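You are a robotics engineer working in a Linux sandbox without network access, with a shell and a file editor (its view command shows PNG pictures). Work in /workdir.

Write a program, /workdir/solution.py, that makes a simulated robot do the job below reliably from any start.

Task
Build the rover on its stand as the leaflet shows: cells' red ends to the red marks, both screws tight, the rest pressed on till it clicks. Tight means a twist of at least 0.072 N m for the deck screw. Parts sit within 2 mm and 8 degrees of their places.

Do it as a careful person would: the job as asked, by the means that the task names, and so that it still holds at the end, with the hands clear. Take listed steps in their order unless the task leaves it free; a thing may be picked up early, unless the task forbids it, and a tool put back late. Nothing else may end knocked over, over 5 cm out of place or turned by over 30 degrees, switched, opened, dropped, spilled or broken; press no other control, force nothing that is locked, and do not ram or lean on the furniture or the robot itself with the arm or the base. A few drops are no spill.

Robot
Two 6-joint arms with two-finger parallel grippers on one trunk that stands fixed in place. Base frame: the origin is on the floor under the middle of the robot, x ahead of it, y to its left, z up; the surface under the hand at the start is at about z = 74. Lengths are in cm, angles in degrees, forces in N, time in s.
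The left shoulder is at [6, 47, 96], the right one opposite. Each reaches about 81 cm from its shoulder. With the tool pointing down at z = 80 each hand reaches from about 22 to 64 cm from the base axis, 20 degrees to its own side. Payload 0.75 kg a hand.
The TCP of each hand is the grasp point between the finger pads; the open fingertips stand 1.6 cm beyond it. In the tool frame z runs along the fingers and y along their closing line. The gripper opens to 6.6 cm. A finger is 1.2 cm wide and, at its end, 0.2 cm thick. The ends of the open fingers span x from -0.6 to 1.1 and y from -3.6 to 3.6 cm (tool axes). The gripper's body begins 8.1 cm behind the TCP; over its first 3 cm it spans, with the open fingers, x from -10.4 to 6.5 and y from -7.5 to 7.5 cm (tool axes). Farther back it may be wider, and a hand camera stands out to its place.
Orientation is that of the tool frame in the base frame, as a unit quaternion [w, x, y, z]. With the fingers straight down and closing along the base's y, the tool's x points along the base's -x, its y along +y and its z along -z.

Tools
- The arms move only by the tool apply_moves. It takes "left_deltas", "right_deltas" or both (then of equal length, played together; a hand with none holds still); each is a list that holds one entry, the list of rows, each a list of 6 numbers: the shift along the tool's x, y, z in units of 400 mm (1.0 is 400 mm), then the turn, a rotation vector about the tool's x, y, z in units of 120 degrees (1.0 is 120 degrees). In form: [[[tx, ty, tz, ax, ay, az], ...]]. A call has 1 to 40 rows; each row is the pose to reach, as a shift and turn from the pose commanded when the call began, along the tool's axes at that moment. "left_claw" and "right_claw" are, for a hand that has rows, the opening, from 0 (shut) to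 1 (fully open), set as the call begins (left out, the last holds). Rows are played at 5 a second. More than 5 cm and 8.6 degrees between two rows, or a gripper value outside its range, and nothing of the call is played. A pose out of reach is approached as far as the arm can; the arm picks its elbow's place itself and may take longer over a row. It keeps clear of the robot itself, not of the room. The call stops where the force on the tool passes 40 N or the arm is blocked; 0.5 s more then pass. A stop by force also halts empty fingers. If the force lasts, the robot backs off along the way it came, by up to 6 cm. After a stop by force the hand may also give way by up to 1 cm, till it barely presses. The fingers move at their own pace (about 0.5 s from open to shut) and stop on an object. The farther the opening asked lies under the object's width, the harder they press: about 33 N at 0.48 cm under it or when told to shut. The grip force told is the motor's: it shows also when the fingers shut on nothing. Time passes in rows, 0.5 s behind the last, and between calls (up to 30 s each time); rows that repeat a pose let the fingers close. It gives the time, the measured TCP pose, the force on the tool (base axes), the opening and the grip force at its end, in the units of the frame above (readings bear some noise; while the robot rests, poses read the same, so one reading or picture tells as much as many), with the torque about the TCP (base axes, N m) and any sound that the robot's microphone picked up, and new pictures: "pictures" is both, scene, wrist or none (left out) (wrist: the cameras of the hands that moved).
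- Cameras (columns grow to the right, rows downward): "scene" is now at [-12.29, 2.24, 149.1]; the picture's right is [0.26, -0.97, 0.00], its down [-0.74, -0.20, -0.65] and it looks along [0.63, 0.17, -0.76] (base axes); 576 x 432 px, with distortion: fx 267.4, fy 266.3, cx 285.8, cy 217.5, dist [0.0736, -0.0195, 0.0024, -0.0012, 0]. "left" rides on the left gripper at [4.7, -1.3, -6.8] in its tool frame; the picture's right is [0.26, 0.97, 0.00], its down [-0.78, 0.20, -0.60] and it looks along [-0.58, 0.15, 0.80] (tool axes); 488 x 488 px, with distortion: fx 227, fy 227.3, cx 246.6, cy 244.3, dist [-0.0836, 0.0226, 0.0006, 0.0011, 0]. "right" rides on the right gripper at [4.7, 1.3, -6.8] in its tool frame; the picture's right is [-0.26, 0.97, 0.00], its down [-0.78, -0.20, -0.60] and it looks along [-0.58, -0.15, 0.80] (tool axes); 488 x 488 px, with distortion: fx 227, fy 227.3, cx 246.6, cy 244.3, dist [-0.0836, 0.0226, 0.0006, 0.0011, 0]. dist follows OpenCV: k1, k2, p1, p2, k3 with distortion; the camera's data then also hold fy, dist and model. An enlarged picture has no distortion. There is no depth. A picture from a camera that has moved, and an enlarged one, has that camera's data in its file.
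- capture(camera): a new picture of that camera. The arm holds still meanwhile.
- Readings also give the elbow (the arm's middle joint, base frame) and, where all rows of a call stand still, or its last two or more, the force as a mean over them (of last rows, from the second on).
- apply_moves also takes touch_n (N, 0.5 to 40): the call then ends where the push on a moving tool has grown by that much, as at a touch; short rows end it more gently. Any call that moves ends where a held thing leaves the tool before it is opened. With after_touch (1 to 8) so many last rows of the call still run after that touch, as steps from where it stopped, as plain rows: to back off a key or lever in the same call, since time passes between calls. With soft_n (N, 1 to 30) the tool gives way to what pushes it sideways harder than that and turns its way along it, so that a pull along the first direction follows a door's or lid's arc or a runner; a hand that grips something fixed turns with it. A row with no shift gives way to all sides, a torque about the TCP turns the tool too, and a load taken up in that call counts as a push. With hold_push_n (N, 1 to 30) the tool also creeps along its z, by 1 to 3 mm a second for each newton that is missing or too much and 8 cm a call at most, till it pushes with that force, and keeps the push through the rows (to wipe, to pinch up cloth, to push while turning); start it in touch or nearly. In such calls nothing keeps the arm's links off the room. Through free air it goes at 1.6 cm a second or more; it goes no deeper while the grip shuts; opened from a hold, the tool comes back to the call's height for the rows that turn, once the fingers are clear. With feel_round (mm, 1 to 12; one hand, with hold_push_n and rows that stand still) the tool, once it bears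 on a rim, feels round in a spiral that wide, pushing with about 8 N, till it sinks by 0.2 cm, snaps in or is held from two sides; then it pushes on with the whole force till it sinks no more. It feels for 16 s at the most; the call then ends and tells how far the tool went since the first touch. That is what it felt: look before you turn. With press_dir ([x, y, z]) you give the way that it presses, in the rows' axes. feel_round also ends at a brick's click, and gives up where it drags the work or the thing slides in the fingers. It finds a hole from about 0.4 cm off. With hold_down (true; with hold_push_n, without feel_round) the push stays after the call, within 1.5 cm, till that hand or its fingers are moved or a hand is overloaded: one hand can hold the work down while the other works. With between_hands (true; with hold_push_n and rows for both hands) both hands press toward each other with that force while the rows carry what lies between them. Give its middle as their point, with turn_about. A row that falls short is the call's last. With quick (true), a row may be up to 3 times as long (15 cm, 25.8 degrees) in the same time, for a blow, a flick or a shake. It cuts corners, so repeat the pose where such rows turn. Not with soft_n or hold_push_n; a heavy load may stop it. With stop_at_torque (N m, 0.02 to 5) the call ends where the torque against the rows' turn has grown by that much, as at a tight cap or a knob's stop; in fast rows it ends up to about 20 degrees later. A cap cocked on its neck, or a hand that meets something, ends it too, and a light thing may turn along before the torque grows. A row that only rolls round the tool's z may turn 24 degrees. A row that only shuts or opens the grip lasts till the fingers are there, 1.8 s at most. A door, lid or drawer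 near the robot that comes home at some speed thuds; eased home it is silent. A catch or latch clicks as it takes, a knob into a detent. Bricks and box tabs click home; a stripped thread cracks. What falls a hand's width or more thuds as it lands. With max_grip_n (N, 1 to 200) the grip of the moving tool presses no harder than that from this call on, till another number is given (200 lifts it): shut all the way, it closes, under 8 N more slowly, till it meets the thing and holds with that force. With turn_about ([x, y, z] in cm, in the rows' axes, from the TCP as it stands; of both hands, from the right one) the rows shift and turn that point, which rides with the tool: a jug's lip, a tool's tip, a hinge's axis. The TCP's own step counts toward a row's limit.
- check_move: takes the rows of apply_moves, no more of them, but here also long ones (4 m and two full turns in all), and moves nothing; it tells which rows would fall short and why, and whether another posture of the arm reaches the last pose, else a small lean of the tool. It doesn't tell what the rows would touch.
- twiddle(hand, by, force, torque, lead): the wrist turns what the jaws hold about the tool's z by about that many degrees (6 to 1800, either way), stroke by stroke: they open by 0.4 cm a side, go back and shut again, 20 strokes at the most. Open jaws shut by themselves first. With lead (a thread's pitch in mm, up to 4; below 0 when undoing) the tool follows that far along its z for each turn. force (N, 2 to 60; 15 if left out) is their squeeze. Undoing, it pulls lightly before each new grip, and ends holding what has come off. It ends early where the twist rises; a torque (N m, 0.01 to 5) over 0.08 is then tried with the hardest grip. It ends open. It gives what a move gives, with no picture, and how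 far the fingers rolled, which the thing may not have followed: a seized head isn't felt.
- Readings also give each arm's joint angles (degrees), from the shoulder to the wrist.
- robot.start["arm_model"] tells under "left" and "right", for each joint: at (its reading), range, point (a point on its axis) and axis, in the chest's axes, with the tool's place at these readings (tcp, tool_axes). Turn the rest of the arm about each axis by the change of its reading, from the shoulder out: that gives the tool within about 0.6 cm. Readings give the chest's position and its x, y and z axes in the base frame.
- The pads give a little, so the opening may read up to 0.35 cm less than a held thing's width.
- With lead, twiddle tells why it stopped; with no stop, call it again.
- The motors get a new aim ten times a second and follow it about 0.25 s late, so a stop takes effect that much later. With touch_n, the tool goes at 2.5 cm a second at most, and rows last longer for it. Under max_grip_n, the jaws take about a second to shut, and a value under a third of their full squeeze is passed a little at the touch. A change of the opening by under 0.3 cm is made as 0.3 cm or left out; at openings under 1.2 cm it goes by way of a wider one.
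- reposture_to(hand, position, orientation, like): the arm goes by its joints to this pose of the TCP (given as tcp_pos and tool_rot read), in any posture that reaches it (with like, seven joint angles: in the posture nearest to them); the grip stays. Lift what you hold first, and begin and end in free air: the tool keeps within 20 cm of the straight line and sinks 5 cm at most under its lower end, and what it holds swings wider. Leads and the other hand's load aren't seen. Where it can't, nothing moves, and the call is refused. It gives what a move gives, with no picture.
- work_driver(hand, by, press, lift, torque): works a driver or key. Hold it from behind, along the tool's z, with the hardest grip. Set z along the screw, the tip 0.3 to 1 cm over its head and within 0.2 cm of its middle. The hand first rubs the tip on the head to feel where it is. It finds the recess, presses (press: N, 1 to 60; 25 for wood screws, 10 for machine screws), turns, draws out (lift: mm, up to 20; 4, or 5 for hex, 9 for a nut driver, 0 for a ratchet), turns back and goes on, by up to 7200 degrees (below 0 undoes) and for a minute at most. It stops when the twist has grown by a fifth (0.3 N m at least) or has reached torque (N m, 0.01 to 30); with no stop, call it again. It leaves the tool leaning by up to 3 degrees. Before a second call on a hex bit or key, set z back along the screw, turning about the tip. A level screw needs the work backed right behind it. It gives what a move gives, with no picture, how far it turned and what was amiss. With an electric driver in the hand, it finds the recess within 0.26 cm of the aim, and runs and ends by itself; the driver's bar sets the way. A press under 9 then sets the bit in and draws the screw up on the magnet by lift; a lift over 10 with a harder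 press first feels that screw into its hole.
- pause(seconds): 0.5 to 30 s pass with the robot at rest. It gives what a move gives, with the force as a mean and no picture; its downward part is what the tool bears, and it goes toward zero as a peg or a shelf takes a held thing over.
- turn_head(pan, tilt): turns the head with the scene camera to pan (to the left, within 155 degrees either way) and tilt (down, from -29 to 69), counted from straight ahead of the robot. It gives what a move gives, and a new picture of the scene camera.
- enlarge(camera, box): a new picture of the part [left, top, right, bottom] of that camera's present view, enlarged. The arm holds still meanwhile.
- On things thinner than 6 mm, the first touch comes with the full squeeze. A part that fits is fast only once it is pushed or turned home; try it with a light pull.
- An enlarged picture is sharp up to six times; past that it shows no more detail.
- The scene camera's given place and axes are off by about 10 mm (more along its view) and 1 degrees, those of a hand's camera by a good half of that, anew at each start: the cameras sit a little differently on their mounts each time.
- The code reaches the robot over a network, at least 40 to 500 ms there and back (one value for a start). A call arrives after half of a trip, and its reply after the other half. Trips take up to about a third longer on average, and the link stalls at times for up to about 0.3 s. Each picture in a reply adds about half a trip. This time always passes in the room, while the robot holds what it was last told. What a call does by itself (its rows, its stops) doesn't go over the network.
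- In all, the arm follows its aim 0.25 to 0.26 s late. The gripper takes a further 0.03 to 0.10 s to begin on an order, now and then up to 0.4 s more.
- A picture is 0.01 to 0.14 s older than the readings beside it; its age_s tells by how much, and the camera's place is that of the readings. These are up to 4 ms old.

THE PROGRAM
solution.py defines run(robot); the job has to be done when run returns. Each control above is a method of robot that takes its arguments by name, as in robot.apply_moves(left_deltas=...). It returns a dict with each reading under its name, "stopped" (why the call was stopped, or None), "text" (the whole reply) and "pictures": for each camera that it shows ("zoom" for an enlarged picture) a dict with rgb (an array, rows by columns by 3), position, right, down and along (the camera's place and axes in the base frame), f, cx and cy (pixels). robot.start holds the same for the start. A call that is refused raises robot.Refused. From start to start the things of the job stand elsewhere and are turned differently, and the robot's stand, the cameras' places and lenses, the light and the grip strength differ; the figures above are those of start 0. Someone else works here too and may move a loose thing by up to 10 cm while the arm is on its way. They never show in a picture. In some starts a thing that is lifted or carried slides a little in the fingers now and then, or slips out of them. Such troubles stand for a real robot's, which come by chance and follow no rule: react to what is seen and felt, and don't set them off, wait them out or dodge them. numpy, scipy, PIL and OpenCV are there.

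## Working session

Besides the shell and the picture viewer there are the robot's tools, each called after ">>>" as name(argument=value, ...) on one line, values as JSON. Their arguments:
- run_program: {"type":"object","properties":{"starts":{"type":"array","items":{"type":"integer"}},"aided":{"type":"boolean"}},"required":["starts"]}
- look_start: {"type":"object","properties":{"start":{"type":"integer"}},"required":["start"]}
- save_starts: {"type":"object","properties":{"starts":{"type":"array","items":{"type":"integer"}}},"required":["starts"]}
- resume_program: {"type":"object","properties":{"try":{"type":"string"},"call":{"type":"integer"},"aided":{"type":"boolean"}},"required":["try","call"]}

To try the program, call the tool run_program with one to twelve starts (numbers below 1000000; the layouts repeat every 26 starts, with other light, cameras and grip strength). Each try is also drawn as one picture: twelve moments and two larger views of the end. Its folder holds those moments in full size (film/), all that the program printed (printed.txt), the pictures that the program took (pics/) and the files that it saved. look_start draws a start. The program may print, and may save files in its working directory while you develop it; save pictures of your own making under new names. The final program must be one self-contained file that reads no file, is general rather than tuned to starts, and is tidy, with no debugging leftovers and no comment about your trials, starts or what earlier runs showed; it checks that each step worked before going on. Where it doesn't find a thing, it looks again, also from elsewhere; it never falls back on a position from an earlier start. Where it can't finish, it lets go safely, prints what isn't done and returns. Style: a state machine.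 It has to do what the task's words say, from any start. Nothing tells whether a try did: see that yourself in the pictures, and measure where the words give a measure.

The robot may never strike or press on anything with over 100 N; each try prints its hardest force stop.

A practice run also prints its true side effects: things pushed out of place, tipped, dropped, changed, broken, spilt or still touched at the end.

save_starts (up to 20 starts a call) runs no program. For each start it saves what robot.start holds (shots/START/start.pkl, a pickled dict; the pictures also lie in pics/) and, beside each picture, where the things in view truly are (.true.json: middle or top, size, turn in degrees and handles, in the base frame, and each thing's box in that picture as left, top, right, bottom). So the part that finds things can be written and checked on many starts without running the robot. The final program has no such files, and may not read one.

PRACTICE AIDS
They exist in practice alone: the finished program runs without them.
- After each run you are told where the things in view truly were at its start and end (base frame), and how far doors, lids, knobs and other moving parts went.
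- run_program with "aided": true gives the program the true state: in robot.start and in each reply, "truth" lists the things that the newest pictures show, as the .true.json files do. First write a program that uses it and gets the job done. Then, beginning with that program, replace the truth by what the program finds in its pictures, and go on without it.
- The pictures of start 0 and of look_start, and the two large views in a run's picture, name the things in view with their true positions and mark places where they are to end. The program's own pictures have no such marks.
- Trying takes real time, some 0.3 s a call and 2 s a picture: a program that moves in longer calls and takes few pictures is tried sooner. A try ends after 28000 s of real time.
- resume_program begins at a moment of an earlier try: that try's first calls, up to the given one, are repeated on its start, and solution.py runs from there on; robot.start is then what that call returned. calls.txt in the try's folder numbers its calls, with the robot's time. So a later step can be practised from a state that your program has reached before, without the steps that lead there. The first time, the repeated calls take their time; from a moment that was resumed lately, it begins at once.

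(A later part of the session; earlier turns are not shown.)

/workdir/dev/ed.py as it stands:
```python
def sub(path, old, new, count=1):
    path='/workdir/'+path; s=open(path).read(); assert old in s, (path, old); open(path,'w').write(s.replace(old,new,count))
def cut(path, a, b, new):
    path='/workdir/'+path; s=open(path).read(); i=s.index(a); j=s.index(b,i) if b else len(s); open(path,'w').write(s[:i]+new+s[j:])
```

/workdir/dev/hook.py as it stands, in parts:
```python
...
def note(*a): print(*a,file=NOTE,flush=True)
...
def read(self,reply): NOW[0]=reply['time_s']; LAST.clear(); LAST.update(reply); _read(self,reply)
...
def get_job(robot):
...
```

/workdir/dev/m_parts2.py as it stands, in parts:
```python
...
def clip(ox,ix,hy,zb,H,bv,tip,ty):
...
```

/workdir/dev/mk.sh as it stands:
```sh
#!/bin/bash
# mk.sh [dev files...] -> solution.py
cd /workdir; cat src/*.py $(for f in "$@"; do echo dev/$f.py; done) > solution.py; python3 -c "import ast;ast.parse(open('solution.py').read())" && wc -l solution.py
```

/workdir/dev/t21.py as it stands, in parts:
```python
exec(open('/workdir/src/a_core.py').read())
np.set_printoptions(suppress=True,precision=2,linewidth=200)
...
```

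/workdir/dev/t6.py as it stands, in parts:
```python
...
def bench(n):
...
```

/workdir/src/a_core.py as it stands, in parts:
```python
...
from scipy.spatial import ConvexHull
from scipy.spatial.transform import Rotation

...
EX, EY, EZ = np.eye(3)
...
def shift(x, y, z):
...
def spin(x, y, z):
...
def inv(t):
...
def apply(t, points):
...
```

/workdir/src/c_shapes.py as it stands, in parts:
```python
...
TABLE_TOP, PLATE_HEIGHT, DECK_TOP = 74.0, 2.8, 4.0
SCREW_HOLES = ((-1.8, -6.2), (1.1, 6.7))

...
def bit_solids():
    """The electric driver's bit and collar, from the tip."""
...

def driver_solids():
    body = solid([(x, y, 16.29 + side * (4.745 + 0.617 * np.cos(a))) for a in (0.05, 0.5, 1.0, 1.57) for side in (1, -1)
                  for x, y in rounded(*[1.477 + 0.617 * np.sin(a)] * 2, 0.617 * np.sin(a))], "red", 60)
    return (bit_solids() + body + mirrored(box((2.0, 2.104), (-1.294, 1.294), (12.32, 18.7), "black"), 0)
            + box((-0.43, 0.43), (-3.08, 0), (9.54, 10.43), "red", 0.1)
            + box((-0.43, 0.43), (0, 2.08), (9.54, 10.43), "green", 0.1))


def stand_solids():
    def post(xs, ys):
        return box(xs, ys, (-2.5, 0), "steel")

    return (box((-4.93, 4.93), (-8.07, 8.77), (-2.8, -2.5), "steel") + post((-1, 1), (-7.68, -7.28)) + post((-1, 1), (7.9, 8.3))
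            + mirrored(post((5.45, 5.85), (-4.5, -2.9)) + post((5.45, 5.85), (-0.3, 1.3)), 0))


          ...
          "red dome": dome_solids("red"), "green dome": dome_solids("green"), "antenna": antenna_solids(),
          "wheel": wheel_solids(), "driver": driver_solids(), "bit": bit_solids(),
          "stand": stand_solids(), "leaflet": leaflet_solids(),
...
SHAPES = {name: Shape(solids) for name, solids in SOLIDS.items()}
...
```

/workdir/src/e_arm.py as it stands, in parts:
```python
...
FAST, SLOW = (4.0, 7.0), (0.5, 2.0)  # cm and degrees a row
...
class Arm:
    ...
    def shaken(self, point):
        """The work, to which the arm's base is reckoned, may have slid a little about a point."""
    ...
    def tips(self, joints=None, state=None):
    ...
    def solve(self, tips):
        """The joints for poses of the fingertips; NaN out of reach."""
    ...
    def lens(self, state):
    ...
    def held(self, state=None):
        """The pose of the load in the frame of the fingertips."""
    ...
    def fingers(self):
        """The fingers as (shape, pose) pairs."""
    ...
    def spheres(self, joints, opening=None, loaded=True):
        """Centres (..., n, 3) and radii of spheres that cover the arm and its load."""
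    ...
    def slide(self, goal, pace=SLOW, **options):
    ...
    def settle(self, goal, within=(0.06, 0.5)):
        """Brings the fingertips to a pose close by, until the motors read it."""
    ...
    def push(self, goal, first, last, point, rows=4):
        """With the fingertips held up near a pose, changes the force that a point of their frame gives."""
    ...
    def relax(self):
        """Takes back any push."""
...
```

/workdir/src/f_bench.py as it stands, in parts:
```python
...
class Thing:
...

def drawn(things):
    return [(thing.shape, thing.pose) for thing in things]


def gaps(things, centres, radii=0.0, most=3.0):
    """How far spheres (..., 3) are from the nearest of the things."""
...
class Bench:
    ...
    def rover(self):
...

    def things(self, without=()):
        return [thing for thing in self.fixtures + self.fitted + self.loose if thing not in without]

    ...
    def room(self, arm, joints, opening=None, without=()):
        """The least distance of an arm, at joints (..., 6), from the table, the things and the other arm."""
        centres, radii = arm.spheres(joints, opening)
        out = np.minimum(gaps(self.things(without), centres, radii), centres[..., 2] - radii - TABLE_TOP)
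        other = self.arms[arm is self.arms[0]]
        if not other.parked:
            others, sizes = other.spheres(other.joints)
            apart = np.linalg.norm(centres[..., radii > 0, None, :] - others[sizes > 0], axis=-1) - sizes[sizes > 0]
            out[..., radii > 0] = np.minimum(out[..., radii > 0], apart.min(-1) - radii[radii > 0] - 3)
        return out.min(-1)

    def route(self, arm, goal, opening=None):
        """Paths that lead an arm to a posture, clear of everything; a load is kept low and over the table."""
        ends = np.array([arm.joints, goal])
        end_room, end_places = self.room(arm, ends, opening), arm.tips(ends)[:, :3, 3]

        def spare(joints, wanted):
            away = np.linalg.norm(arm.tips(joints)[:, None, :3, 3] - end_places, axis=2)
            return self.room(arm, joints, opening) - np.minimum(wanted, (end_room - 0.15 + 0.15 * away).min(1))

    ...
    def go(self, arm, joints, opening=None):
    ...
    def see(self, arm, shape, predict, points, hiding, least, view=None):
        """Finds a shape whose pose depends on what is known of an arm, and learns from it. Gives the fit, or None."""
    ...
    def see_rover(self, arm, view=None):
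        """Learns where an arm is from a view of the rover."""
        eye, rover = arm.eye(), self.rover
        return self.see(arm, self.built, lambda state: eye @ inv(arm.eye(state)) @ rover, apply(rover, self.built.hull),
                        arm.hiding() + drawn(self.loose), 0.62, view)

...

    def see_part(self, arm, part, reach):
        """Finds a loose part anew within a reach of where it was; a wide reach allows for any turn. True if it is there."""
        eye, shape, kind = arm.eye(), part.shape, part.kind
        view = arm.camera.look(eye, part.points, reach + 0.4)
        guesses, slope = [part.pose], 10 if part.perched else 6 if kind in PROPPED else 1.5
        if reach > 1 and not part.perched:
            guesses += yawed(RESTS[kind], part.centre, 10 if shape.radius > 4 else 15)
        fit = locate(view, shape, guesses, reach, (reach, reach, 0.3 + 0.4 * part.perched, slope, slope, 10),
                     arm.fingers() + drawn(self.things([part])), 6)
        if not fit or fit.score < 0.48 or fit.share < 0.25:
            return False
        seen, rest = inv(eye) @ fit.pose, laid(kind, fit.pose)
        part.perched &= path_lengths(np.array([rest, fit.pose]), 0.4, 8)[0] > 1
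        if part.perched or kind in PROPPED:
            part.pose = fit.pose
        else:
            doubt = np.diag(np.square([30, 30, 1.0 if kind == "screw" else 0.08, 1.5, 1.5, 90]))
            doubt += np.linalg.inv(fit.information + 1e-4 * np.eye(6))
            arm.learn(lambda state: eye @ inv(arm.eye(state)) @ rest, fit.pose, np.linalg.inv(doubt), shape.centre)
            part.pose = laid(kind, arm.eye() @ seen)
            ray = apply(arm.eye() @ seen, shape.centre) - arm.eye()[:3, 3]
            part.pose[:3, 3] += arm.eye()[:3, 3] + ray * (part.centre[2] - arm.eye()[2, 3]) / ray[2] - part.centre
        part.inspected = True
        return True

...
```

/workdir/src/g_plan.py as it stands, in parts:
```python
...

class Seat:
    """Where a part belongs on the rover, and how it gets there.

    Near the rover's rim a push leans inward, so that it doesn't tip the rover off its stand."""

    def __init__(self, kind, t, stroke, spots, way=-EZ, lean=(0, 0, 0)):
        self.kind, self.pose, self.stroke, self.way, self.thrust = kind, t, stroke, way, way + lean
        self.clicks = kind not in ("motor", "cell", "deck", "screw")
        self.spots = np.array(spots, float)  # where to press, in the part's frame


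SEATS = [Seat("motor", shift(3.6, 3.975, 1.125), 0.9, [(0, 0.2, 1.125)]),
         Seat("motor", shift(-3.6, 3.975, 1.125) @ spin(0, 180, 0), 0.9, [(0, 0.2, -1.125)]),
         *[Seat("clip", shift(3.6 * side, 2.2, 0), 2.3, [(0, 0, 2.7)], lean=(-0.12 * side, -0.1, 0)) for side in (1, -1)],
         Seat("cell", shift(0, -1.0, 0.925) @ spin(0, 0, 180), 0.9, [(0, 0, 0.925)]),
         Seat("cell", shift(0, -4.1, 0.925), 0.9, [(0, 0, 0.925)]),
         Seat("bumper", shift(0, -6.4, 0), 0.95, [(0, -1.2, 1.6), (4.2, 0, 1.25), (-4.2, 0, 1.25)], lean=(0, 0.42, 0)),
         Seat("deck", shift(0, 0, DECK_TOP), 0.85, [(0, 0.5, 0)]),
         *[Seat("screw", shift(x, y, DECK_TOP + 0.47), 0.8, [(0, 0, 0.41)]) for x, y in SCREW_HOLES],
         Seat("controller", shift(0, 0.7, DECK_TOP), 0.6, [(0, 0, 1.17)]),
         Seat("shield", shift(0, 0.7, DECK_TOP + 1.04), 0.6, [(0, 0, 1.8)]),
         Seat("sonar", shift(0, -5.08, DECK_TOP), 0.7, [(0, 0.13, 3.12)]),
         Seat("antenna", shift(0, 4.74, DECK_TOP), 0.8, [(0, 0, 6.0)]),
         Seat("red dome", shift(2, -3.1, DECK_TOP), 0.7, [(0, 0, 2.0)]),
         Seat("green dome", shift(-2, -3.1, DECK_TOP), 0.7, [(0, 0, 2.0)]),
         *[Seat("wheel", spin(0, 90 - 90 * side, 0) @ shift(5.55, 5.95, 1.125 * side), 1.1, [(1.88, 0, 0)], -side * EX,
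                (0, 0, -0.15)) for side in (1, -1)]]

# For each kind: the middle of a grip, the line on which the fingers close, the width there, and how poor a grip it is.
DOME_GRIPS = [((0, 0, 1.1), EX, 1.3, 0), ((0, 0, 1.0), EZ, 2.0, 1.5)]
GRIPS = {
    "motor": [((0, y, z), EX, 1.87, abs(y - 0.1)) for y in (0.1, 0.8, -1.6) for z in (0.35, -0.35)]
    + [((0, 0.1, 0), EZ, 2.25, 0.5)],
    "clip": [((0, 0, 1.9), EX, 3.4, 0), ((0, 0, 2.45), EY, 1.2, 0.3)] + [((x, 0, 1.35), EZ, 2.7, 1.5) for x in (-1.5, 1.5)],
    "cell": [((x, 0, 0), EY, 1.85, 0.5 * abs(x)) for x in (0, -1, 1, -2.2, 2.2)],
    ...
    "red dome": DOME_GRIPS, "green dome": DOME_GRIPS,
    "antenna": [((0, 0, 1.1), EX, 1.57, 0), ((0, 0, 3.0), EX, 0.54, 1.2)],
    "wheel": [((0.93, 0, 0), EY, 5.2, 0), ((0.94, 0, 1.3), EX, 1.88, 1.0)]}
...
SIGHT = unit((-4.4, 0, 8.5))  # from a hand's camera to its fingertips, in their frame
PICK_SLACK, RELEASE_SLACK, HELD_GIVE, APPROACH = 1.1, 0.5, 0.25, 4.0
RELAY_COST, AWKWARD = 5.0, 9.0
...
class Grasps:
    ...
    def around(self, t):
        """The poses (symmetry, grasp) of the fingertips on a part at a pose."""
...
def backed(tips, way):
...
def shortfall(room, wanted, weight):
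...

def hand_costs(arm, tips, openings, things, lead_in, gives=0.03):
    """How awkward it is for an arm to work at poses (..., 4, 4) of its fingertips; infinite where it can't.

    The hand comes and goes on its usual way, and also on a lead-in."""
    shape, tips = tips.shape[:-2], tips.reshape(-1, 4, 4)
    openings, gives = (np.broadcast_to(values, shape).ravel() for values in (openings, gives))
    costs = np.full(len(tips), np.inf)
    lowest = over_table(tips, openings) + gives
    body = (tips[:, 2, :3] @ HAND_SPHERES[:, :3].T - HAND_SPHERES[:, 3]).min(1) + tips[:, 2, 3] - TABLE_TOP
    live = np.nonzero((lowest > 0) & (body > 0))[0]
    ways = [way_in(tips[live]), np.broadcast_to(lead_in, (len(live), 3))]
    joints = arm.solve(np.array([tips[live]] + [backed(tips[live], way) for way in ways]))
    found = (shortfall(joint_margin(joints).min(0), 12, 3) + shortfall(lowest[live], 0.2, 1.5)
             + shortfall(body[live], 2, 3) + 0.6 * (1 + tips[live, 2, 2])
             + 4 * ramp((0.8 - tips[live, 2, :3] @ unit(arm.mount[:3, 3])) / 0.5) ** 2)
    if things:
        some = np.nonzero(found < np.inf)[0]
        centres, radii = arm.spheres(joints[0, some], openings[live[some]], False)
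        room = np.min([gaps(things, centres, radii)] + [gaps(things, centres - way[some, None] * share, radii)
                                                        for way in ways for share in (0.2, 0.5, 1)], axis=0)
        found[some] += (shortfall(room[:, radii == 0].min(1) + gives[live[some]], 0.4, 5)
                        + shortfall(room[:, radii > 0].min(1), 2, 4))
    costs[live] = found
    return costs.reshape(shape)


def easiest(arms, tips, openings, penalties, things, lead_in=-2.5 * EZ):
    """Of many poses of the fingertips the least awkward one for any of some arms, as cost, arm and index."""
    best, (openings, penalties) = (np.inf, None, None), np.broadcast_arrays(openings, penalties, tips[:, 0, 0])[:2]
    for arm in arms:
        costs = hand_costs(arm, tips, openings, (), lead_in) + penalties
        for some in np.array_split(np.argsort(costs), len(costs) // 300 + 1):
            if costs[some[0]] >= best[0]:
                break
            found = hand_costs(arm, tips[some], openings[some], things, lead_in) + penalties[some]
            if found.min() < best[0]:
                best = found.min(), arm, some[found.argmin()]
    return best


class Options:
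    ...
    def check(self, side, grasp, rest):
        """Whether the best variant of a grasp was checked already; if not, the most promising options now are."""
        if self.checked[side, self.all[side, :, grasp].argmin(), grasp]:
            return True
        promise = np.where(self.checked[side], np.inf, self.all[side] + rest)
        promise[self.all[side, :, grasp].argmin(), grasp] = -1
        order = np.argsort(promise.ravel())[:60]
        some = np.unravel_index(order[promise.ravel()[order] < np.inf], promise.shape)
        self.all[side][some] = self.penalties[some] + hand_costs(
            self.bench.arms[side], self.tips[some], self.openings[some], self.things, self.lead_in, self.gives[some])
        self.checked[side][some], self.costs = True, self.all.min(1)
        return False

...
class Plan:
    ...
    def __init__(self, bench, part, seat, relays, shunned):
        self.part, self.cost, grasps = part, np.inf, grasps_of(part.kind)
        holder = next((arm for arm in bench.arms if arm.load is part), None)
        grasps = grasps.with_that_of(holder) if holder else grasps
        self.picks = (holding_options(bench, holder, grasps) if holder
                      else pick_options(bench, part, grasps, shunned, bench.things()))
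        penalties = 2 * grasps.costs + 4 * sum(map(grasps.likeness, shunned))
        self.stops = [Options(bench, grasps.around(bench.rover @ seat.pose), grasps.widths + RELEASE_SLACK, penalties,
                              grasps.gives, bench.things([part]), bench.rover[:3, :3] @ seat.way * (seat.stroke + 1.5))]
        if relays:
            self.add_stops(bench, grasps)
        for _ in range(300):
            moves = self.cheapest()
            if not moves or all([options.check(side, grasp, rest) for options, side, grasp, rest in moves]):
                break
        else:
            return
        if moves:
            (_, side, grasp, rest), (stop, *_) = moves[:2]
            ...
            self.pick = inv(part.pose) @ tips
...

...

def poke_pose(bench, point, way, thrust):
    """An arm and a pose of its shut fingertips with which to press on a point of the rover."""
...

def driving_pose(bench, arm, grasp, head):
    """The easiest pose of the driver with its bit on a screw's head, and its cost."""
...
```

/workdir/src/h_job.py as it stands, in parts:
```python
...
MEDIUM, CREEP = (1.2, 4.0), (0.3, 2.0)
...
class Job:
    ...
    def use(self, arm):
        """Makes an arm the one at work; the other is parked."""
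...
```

View /workdir/v/a.png

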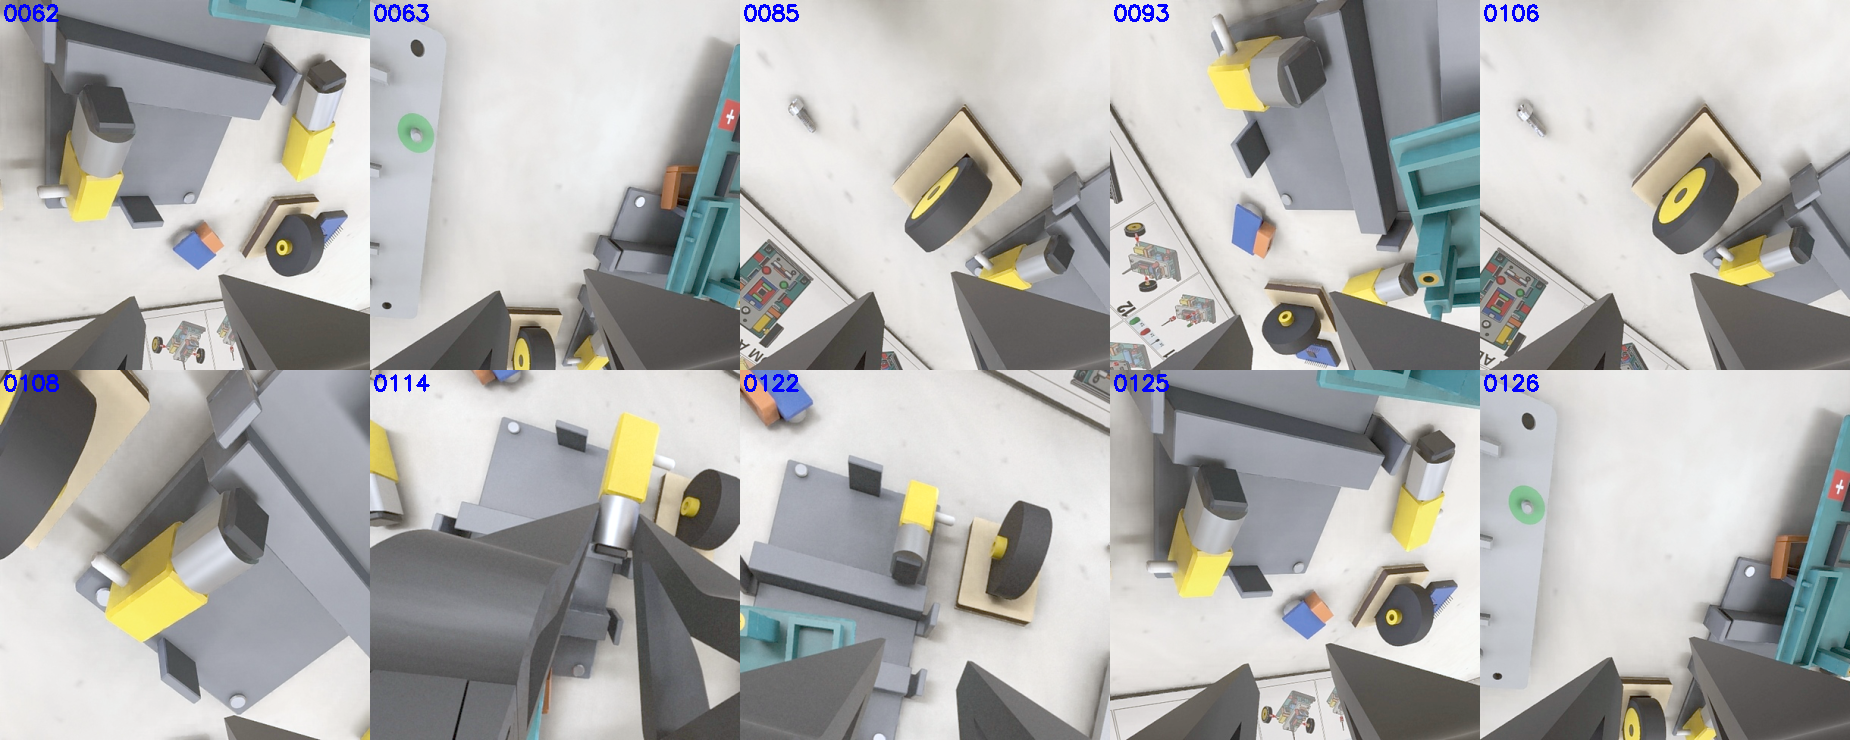

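```bash
cd /workdir && cat > dev/e15.py <<'E'
def run(robot):
    job,_=get_job(robot); b=job.bench; QUIET[0]=True
    for p in ((0,1.5,0),(1.1,6.7,3.2),(-1.8,-6.2,3.2),(0,-6.7,0),(3.6,5.5,2.25),(3,-6.3,0)):
        spot=apply(b.rover,p)
        try: arm,tips=poke_pose(b,spot,-EZ,-EZ)
        except Trouble: note(p,'no way'); continue
        b.go(job.use(arm),arm.solve(backed(tips,-2*EZ)),0); arm.shaken(spot); b.see_rover(arm)
        arm.settle(backed(tips,-.8*EZ),(.1,1)); arm.slide(tips,CREEP,free=False); out=[]; z0=None
        for f0,f in ((0,0),(0,3),(3,6),(6,10),(10,14),(14,20)):
            arm.push(tips,-EZ*f0,-EZ*f,np.zeros(3)); z=arm.tips()[2,3]-tips[2,3]; z0=z if z0 is None else z0
            out.append(f'{f}:{z:.2f}/{LAST[arm.hand+"_wrist_force"][2]:.0f}')
            if z<min(z0,0)-.4: break
        note(p,*out); arm.relax(); arm.slide(backed(tips,-2.5*EZ),SLOW)
E
dev/mk.sh hook e15
```

```text
2436 solution.py
```

>>> resume_program(try="021_start0", call=309)

```text
start 0: the program ran to its end; ended at 754 s after 76 calls; force stops 0; side effects: none; picture: runs/027_start0/film.png
truly, at the start (base frame, cm): gear motor middle [32.2, 27.4, 75.1], turned -171.0 degrees; gear motor middle [39.6, 2.3, 75.1], turned 159.0 degrees; battery cell middle [41.0, 26.0, 74.9], turned -168.0 degrees; battery cell middle [50.4, 44.7, 74.9], turned 89.0 degrees; rover deck middle [43.3, -8.3, 76.0], turned -85.0 degrees; motor clip middle [28.3, 0.4, 74.6], turned 22.0 degrees; motor clip middle [51.9, 8.1, 74.6], turned -146.0 degrees; front bumper middle [44.9, 46.8, 74.8], turned -106.0 degrees; deck screw middle [22.5, -2.2, 74.3], turned -131.0 degrees; deck screw middle [28.7, -6.8, 74.3], turned -122.0 degrees; rover controller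 middle [44.0, 36.2, 74.8], turned -58.0 degrees; motor shield middle [61.7, 41.8, 74.9], turned -172.0 degrees; sonar sensor middle [51.5, 15.6, 74.7], turned 140.0 degrees; lamp dome middle [52.3, -22.1, 74.6], turned 103.0 degrees; lamp dome middle [56.0, -12.6, 74.6], turned 141.0 degrees; rover antenna middle [36.9, 51.7, 74.8], turned -56.0 degrees
truly, at the end (base frame, cm): gear motor middle [41.1, 18.4, 77.8], turned -178.0 degrees; battery cell middle [33.1, 13.8, 78.2], turned -88.0 degrees; battery cell middle [36.3, 14.0, 78.0], turned 92.0 degrees; rover deck middle [43.3, -8.3, 76.0], turned -85.0 degrees; motor clip middle [39.3, 17.6, 78.2], turned 92.0 degrees; motor clip middle [39.6, 10.4, 78.2], turned 92.0 degrees; front bumper middle [44.9, 46.8, 74.8], turned -106.0 degrees; rover controller middle [44.0, 36.2, 74.8], turned -58.0 degrees; motor shield middle [61.7, 41.8, 74.9], turned -172.0 degrees; sonar sensor middle [52.8, 7.7, 74.7], turned 134.0 degrees; lamp dome middle [52.3, -22.1, 74.6], turned 103.0 degrees; lamp dome middle [56.0, -12.6, 74.6], turned 141.0 degrees; rover antenna middle [36.9, 51.7, 74.8], turned -56.0 degrees; rover wheel middle [50.0, 26.0, 77.0], turned -176.0 degrees; rover wheel middle [50.4, 0.8, 77.0], turned -156.0 degrees; rover chassis middle [37.6, 14.0, 78.2], turned -88.0 degrees
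truly, parts that move: way bar (green end pushed in: it drives in; red: o slides from -5 (shut) to 5 (open) mm: 5 at the start, 5 to 5 on the way, 5 at the end
```

```bash
cd /workdir && cut -c1-140 runs/027_start0/notes.txt
```

```text
resumed /workdir/runs/021_start0/ck_593.6.pkl 593.6 [array([-0.01,  0.01,  0.  ]), array([ 0.26,  0.03, -0.72])]
(0, 1.5, 0) 0:0.02/-1 3:-0.07/6 6:-0.08/10 10:-0.08/14 14:-0.09/19 20:-0.09/21
(1.1, 6.7, 3.2) 0:-0.09/1 3:-0.14/6 6:-0.23/7 10:-0.91/6
(-1.8, -6.2, 3.2) 0:0.30/3 3:0.26/13 6:0.25/16 10:0.26/19 14:0.25/22 20:0.23/32
(0, -6.7, 0) 0:0.51/6 3:0.50/17 6:0.49/20 10:0.48/25 14:0.47/27 20:0.47/32
(3.6, 5.5, 2.25) 0:0.09/-1 3:-0.24/3 6:-0.52/7
(3, -6.3, 0) 0:0.38/2 3:0.30/11 6:0.27/16 10:0.26/20 14:0.24/24 20:0.25/32
```

```bash
cd /workdir && cat > /tmp/p.py <<'E'
exec(open('/workdir/dev/ed.py').read())
# ---- shapes
sub('src/c_shapes.py','def driver_solids():','def handle_solids():')
sub('src/c_shapes.py','return (bit_solids() + body +','return (body +')
sub('src/c_shapes.py','"driver": driver_solids(), "bit": bit_solids(),','"bit": bit_solids(), "handle": handle_solids(), "driver": bit_solids() + handle_solids(),')
sub('src/c_shapes.py','''def stand_solids():
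''','''def stand_solids():
    """The stand's foot and the posts that fence the chassis in."""
''')
sub('src/c_shapes.py','''SCREW_HOLES = (''','''STAND_BARS = (-4.5, 1.3)  # only between these y is the chassis borne by its stand
SCREW_HOLES = (''')
# ---- bench
sub('src/f_bench.py','''def drawn(things):''','''class Spheres:
    """A shape that is made of spheres, to keep clear of."""

    def __init__(self, centres, radii):
        self.centres, self.radii = centres, radii
        self.points = np.vstack([centres - radii[:, None], centres + radii[:, None]])

    def distance(self, points):
        return (cdist(points, self.centres) - self.radii).min(1)


def obstacles(arm, joints, opening=None):
    """An arm and its load at some joints, as things for the other arm to keep clear of."""
    centres, radii = arm.spheres(joints, opening, False)
    load = [Thing(arm.load.kind, arm.tips(joints) @ arm.held(), margin=0.5)] if arm.load else []
    return [Thing("arm", np.eye(4), Spheres(centres, radii + 0.7))] + load


def drawn(things):''')
cut('src/f_bench.py','''        centres, radii = arm.spheres(joints, opening)
        out = np.minimum(gaps''','''    def route(''','''        other, (centres, radii) = self.other(arm), arm.spheres(joints, opening)
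        things = self.things(without) + ([] if other.parked else obstacles(other, other.joints))
        return np.minimum(gaps(things, centres, radii), centres[..., 2] - radii - TABLE_TOP).min(-1)

''')
sub('src/f_bench.py','''    def things(self, without=()):''','''    def other(self, arm):
        return self.arms[arm is self.arms[0]]

    def hiding(self, arm):
        """What of the arms may hide things from a hand's camera."""
        return arm.hiding() + ([] if self.other(arm).parked else self.other(arm).hiding())

    def things(self, without=()):''')
sub('src/f_bench.py','''arm.hiding() + drawn(self.loose), 0.62, view)''','''self.hiding(arm) + drawn(self.loose), 0.62, view)''')
sub('src/f_bench.py','''    def see_part(self, arm, part, reach):''','''    def see_bit(self, arm, view=None):
        """Learns where the tip of the driver in the fingers is."""
        eye, driver = arm.eye(), arm.tips() @ arm.held()
        return self.see(arm, SHAPES["bit"], lambda state: eye @ inv(arm.lens(state)) @ arm.held(state),
                        apply(driver, SHAPES["bit"].hull), arm.fingers() + [(SHAPES["handle"], driver)], 0.3, view)

    def see_part(self, arm, part, reach):''')
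# ---- plan
cut('src/g_plan.py','class Seat:','# For each kind: the middle of a grip','''class Seat:
    """Where a part belongs on the rover, and how it gets there: along a way, of which the stroke lies in the fit.

    A part whose fit leaves no room for the fingers is let go a short drop over it."""

    def __init__(self, kind, t, stroke, spots, way=-EZ, lean=(0, 0, 0), drop=0.0):
        self.kind, self.pose, self.stroke, self.way, self.thrust = kind, t, stroke, way, way + lean
        self.goal, self.spots = shift(*-drop * way) @ t, np.array(spots, float)  # spots to press, in the part's frame
        self.clicks = kind not in ("motor", "cell", "deck", "screw")
        self.tips_rover = kind in ("motor", "clip", "bumper", "deck", "screw", "antenna")


SEATS = [Seat("motor", shift(3.6, 3.975, 1.125), 0.8, [(0, 0.2, 1.125)]),
         Seat("motor", shift(-3.6, 3.975, 1.125) @ spin(0, 180, 0), 0.8, [(0, 0.2, -1.125)]),
         *[Seat("clip", shift(3.6 * side, 2.2, 0), 2.3, [(0, 0, 2.7)], lean=(0, -0.1, 0)) for side in (1, -1)],
         Seat("cell", shift(0, -1.0, 0.925) @ spin(0, 0, 180), 0.4, [(0, 0, 0.925)], drop=0.45),
         Seat("cell", shift(0, -4.1, 0.925), 0.4, [(0, 0, 0.925)], drop=0.45),
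         Seat("bumper", shift(0, -6.4, 0), 0.95, [(0, -0.6, 0.6), (4.2, 0, 1.25), (-4.2, 0, 1.25)], lean=(0, 0.15, 0)),
         Seat("deck", shift(0, 0, DECK_TOP), 0.85, [(0, 0.5, 0)]),
         *[Seat("screw", shift(x, y, DECK_TOP + 0.47), 0.8, [(0, 0, 0.41)]) for x, y in SCREW_HOLES],
         Seat("controller", shift(0, 0.7, DECK_TOP), 0.6, [(0, 0, 1.17)], lean=(0, -0.05, 0)),
         Seat("shield", shift(0, 0.7, DECK_TOP + 1.04), 0.6, [(0, 0, 1.8)], lean=(0, -0.05, 0)),
         Seat("sonar", shift(0, -5.08, DECK_TOP), 0.7, [(0, 0.13, 3.12)], lean=(0, 0.15, 0)),
         Seat("antenna", shift(0, 4.74, DECK_TOP), 0.8, [(0, 0, 6.0)]),
         Seat("red dome", shift(2, -3.1, DECK_TOP), 0.7, [(0, 0, 2.0)]),
         Seat("green dome", shift(-2, -3.1, DECK_TOP), 0.7, [(0, 0, 2.0)]),
         *[Seat("wheel", spin(0, 90 - 90 * side, 0) @ shift(5.55, 5.95, 1.125 * side), 1.1, [(1.88, 0, 0)], -side * EX,
                (0, 0, -0.08)) for side in (1, -1)]]

# Spots of parts, in their frames, on which a hand can hold the rover down.
HOLDS = {"chassis": [(x, y, 0) for x in (-4.35, 4.35) for y in (-4.1, -2.5, -0.8)] + [(-2, -4.1, 0), (2, -4.1, 0), (0, 0.9, 0)],
         "deck": [(x, y, 0) for x in (-0.7, 0.7) for y in (-4.1, -2.5, 0.9)]}

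''')
sub('src/g_plan.py','''def hand_costs(arm, tips, openings, things, lead_in, gives=0.03):''','''def hand_costs(arm, tips, openings, things, lead_in, gives=0.03, slack=0.0):''')
sub('src/g_plan.py','''    The hand comes and goes on its usual way, and also on a lead-in."""''','''    The hand comes and goes on its usual way, and also on a lead-in, with the fingers closer by the slack."""''')
cut('src/g_plan.py','''        centres, radii = arm.spheres(joints[0, some], openings''','''    costs[live] = found''','''        room = np.inf
        for way, closer in zip(ways, (0, slack)):
            centres, radii = arm.spheres(joints[0, some], openings[live[some]] - closer, False)
            for share in (0, 0.2, 0.5, 1):
                room = np.minimum(room, gaps(things, centres - way[some, None] * share, radii))
        found[some] += (shortfall(room[:, radii == 0].min(1) + gives[live[some]], 0.4, 5)
                        + shortfall(room[:, radii > 0].min(1) - BODY_ROOM, 1.5, 4))
''')
sub('src/g_plan.py','''+ shortfall(body[live], 2, 3)''','''+ shortfall(body[live] - BODY_ROOM, 1.5, 3)''')
sub('src/g_plan.py','''PICK_SLACK, RELEASE_SLACK, HELD_GIVE, APPROACH = 1.1, 0.5, 0.25, 4.0''','''PICK_SLACK, RELEASE_SLACK, HELD_GIVE, APPROACH, BODY_ROOM = 1.1, 0.5, 0.12, 4.0, 0.6''')
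sub('src/g_plan.py','''things, lead_in=-2.5 * EZ):
        self.bench, self.tips, self.things, self.lead_in = bench, tips, things, lead_in''','''things, lead_in=-2.5 * EZ, slack=0.0):
        self.bench, self.tips, self.things, self.lead_in, self.slack = bench, tips, things, lead_in, slack''')
sub('src/g_plan.py','''self.things, self.lead_in, self.gives[some])''','''self.things, self.lead_in, self.gives[some],
            self.slack)''')
sub('src/g_plan.py','''grasps.around(bench.rover @ seat.pose), grasps.widths + RELEASE_SLACK, penalties,
                              grasps.gives, bench.things([part]), bench.rover[:3, :3] @ seat.way * (seat.stroke + 1.5))]''','''grasps.around(bench.rover @ seat.goal), grasps.widths + RELEASE_SLACK, penalties,
                              grasps.gives, bench.things([part]), bench.rover[:3, :3] @ seat.way * (seat.stroke + 1.5),
                              RELEASE_SLACK)]''')
sub('src/g_plan.py','((0, 0, 3.0), EX, 0.54, 1.2)','((0, 0, 2.7), EX, 0.55, 3)')
cut('src/g_plan.py','def poke_pose','def driving_pose','''def pressing_pose(arms, points, penalties, way, things):
    """The easiest pose of shut fingertips that press along a way on one of some points, as cost, arm, pose and point."""
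    angles = np.array(list(itertools.product(range(0, 360, 20), (0, 14, 28, 40, 50, 60), range(0, 360, 30))))
    tips = np.tile(np.eye(4), (len(angles), 1, 1))
    tips[:, :3, :3] = (Rotation.align_vectors([way], [EZ])[0] * Rotation.from_euler("ZYZ", angles, degrees=True)).as_matrix()
    tips[:, :3, 3] = -np.clip(3 * tips[:, :3, 0] @ way, -0.5, 0.5)[:, None] * tips[:, :3, 0]
    awkward = angles[:, 1] ** 2 / 900 + 3 * abs(tips[:, :3, 1] @ way)
    placed = np.concatenate([shift(*point) @ tips for point in points])
    cost, arm, best = easiest(arms, backed(placed, 0.45 * way), 0, np.add.outer(penalties, awkward).ravel(), things, 2 * way)
    return (cost, arm, placed[best], best // len(tips)) if arm else (cost, None, None, None)


def holding_pose(bench, arm, poses, place, force):
    """Where and how hard the other hand holds the rover down while an arm, within some poses, presses at a place of it."""
    spots = np.array([apply(thing.pose, spot) for thing in bench.fitted for spot in HOLDS.get(thing.kind, ())])
    edge = min(STAND_BARS, key=lambda y: abs(place[1] - y))
    overhang = abs(place[1] - np.clip(place[1], *STAND_BARS))
    needed = force * overhang / abs(apply(inv(bench.rover), spots)[:, 1] - edge)
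    things = bench.things() + [thing for tips in poses for thing in obstacles(arm, arm.solve(tips), arm.opening + RELEASE_SLACK)]
    _, helper, tips, best = pressing_pose([bench.other(arm)], spots, needed / 3, -EZ, things)
    return (tips, np.clip(needed[best] + 5, 10, 22)) if helper else (None, 0)


''')
sub('src/a_core.py','from scipy.spatial.transform import Rotation','from scipy.spatial.distance import cdist\nfrom scipy.spatial.transform import Rotation')
E
python3 /tmp/p.py; sed -n 1,16p src/a_core.py; grep -n "def distance" -A14 src/b_geom.py; grep -n "^def apply" -A4 src/a_core.py
```

```text
import functools
import heapq
import itertools

import cv2
import numpy as np
from numpy.lib.stride_tricks import sliding_window_view
from scipy import ndimage
from scipy.spatial import ConvexHull
from scipy.spatial.distance import cdist
from scipy.spatial.transform import Rotation

# Lengths are in cm, angles in degrees, poses are 4 x 4 matrices.

HANDS = ("left", "right")
EX, EY, EZ = np.eye(3)
120:    def distance(self, points):
121-        """The signed distance of points (n, 3) from the shape, or a little less."""
122-        origin, pitch, values = self.field
123-        within = np.clip(points, self.low - 0.8, self.high + 0.8)
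124-        near = ndimage.map_coordinates(values, ((within - origin) / pitch).T, order=1, mode="nearest")
125-        beyond = np.linalg.norm(points - within, axis=1)
126-        boxed = np.linalg.norm(points - np.clip(points, self.low, self.high), axis=1)
127-        return np.where(beyond > 0, np.maximum(np.hypot(near, beyond), boxed), near)
128-
129-
130-def cast(things, rays):
131-    """What rays (x, y, 1) from a camera meet among (shape, pose in the camera's frame) pairs.
132-
133-    Gives the inverse depth, the index of the thing (-1 for none), its colour and its normal."""
134-    count = len(rays)
48:def apply(t, points):
49-    return np.asarray(points, float) @ t[:3, :3].T + t[:3, 3]
50-
51-
52-def unit(v):
```

```bash
cd /workdir && for s in 0 1; do awk '/^pick .* screw/{f=1} /^pick .* controller/{f=0} f&&/^   #.*screw/{printf "%s:%s ",substr($1,2),$3} f&&/^(pick|insert|carry|check)/{printf "\n%s ",$1}' runs/021_start$s/notes.txt; echo; done
```

```text
pick 148:0.60 149:0.64 150:0.61 
carry 151:0.42 152:0.45 153:0.62 154:0.62 
insert 
check 161:0.78 
pick 162:0.68 163:0.75 164:0.67 
carry 165:0.68 166:0.70 167:0.60 168:0.60 
insert 173:0.47 174:0.47 177:0.18 178:0.21 179:0.36 180:0.49 
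check 184:0.16 185:0.14 186:0.89 187:0.44 188:0.86 189:0.27 190:0.94 191:-1.00 192:0.71 193:0.66 
pick 194:0.67 195:0.66 196:0.64 197:0.65 
pick 198:0.36 199:0.67 
pick 200:0.42 201:0.65 
pick 202:0.68 203:0.73 204:0.70 
carry 205:0.76 206:0.77 207:0.38 208:0.39 209:0.48 210:0.48 211:0.70 212:0.70 213:0.63 
pick 214:0.57 215:0.60 216:0.56 
carry 217:0.73 218:0.73 219:0.55 220:0.56 
insert 
check 227:0.67 

pick 144:0.63 145:0.54 146:0.61 
carry 147:0.76 148:0.76 149:0.61 150:0.63 
insert 156:0.73 157:0.70 162:0.57 163:0.54 168:0.50 169:0.68 173:0.68 174:0.67 179:0.66 180:0.70 
carry 183:0.52 184:0.52 
```

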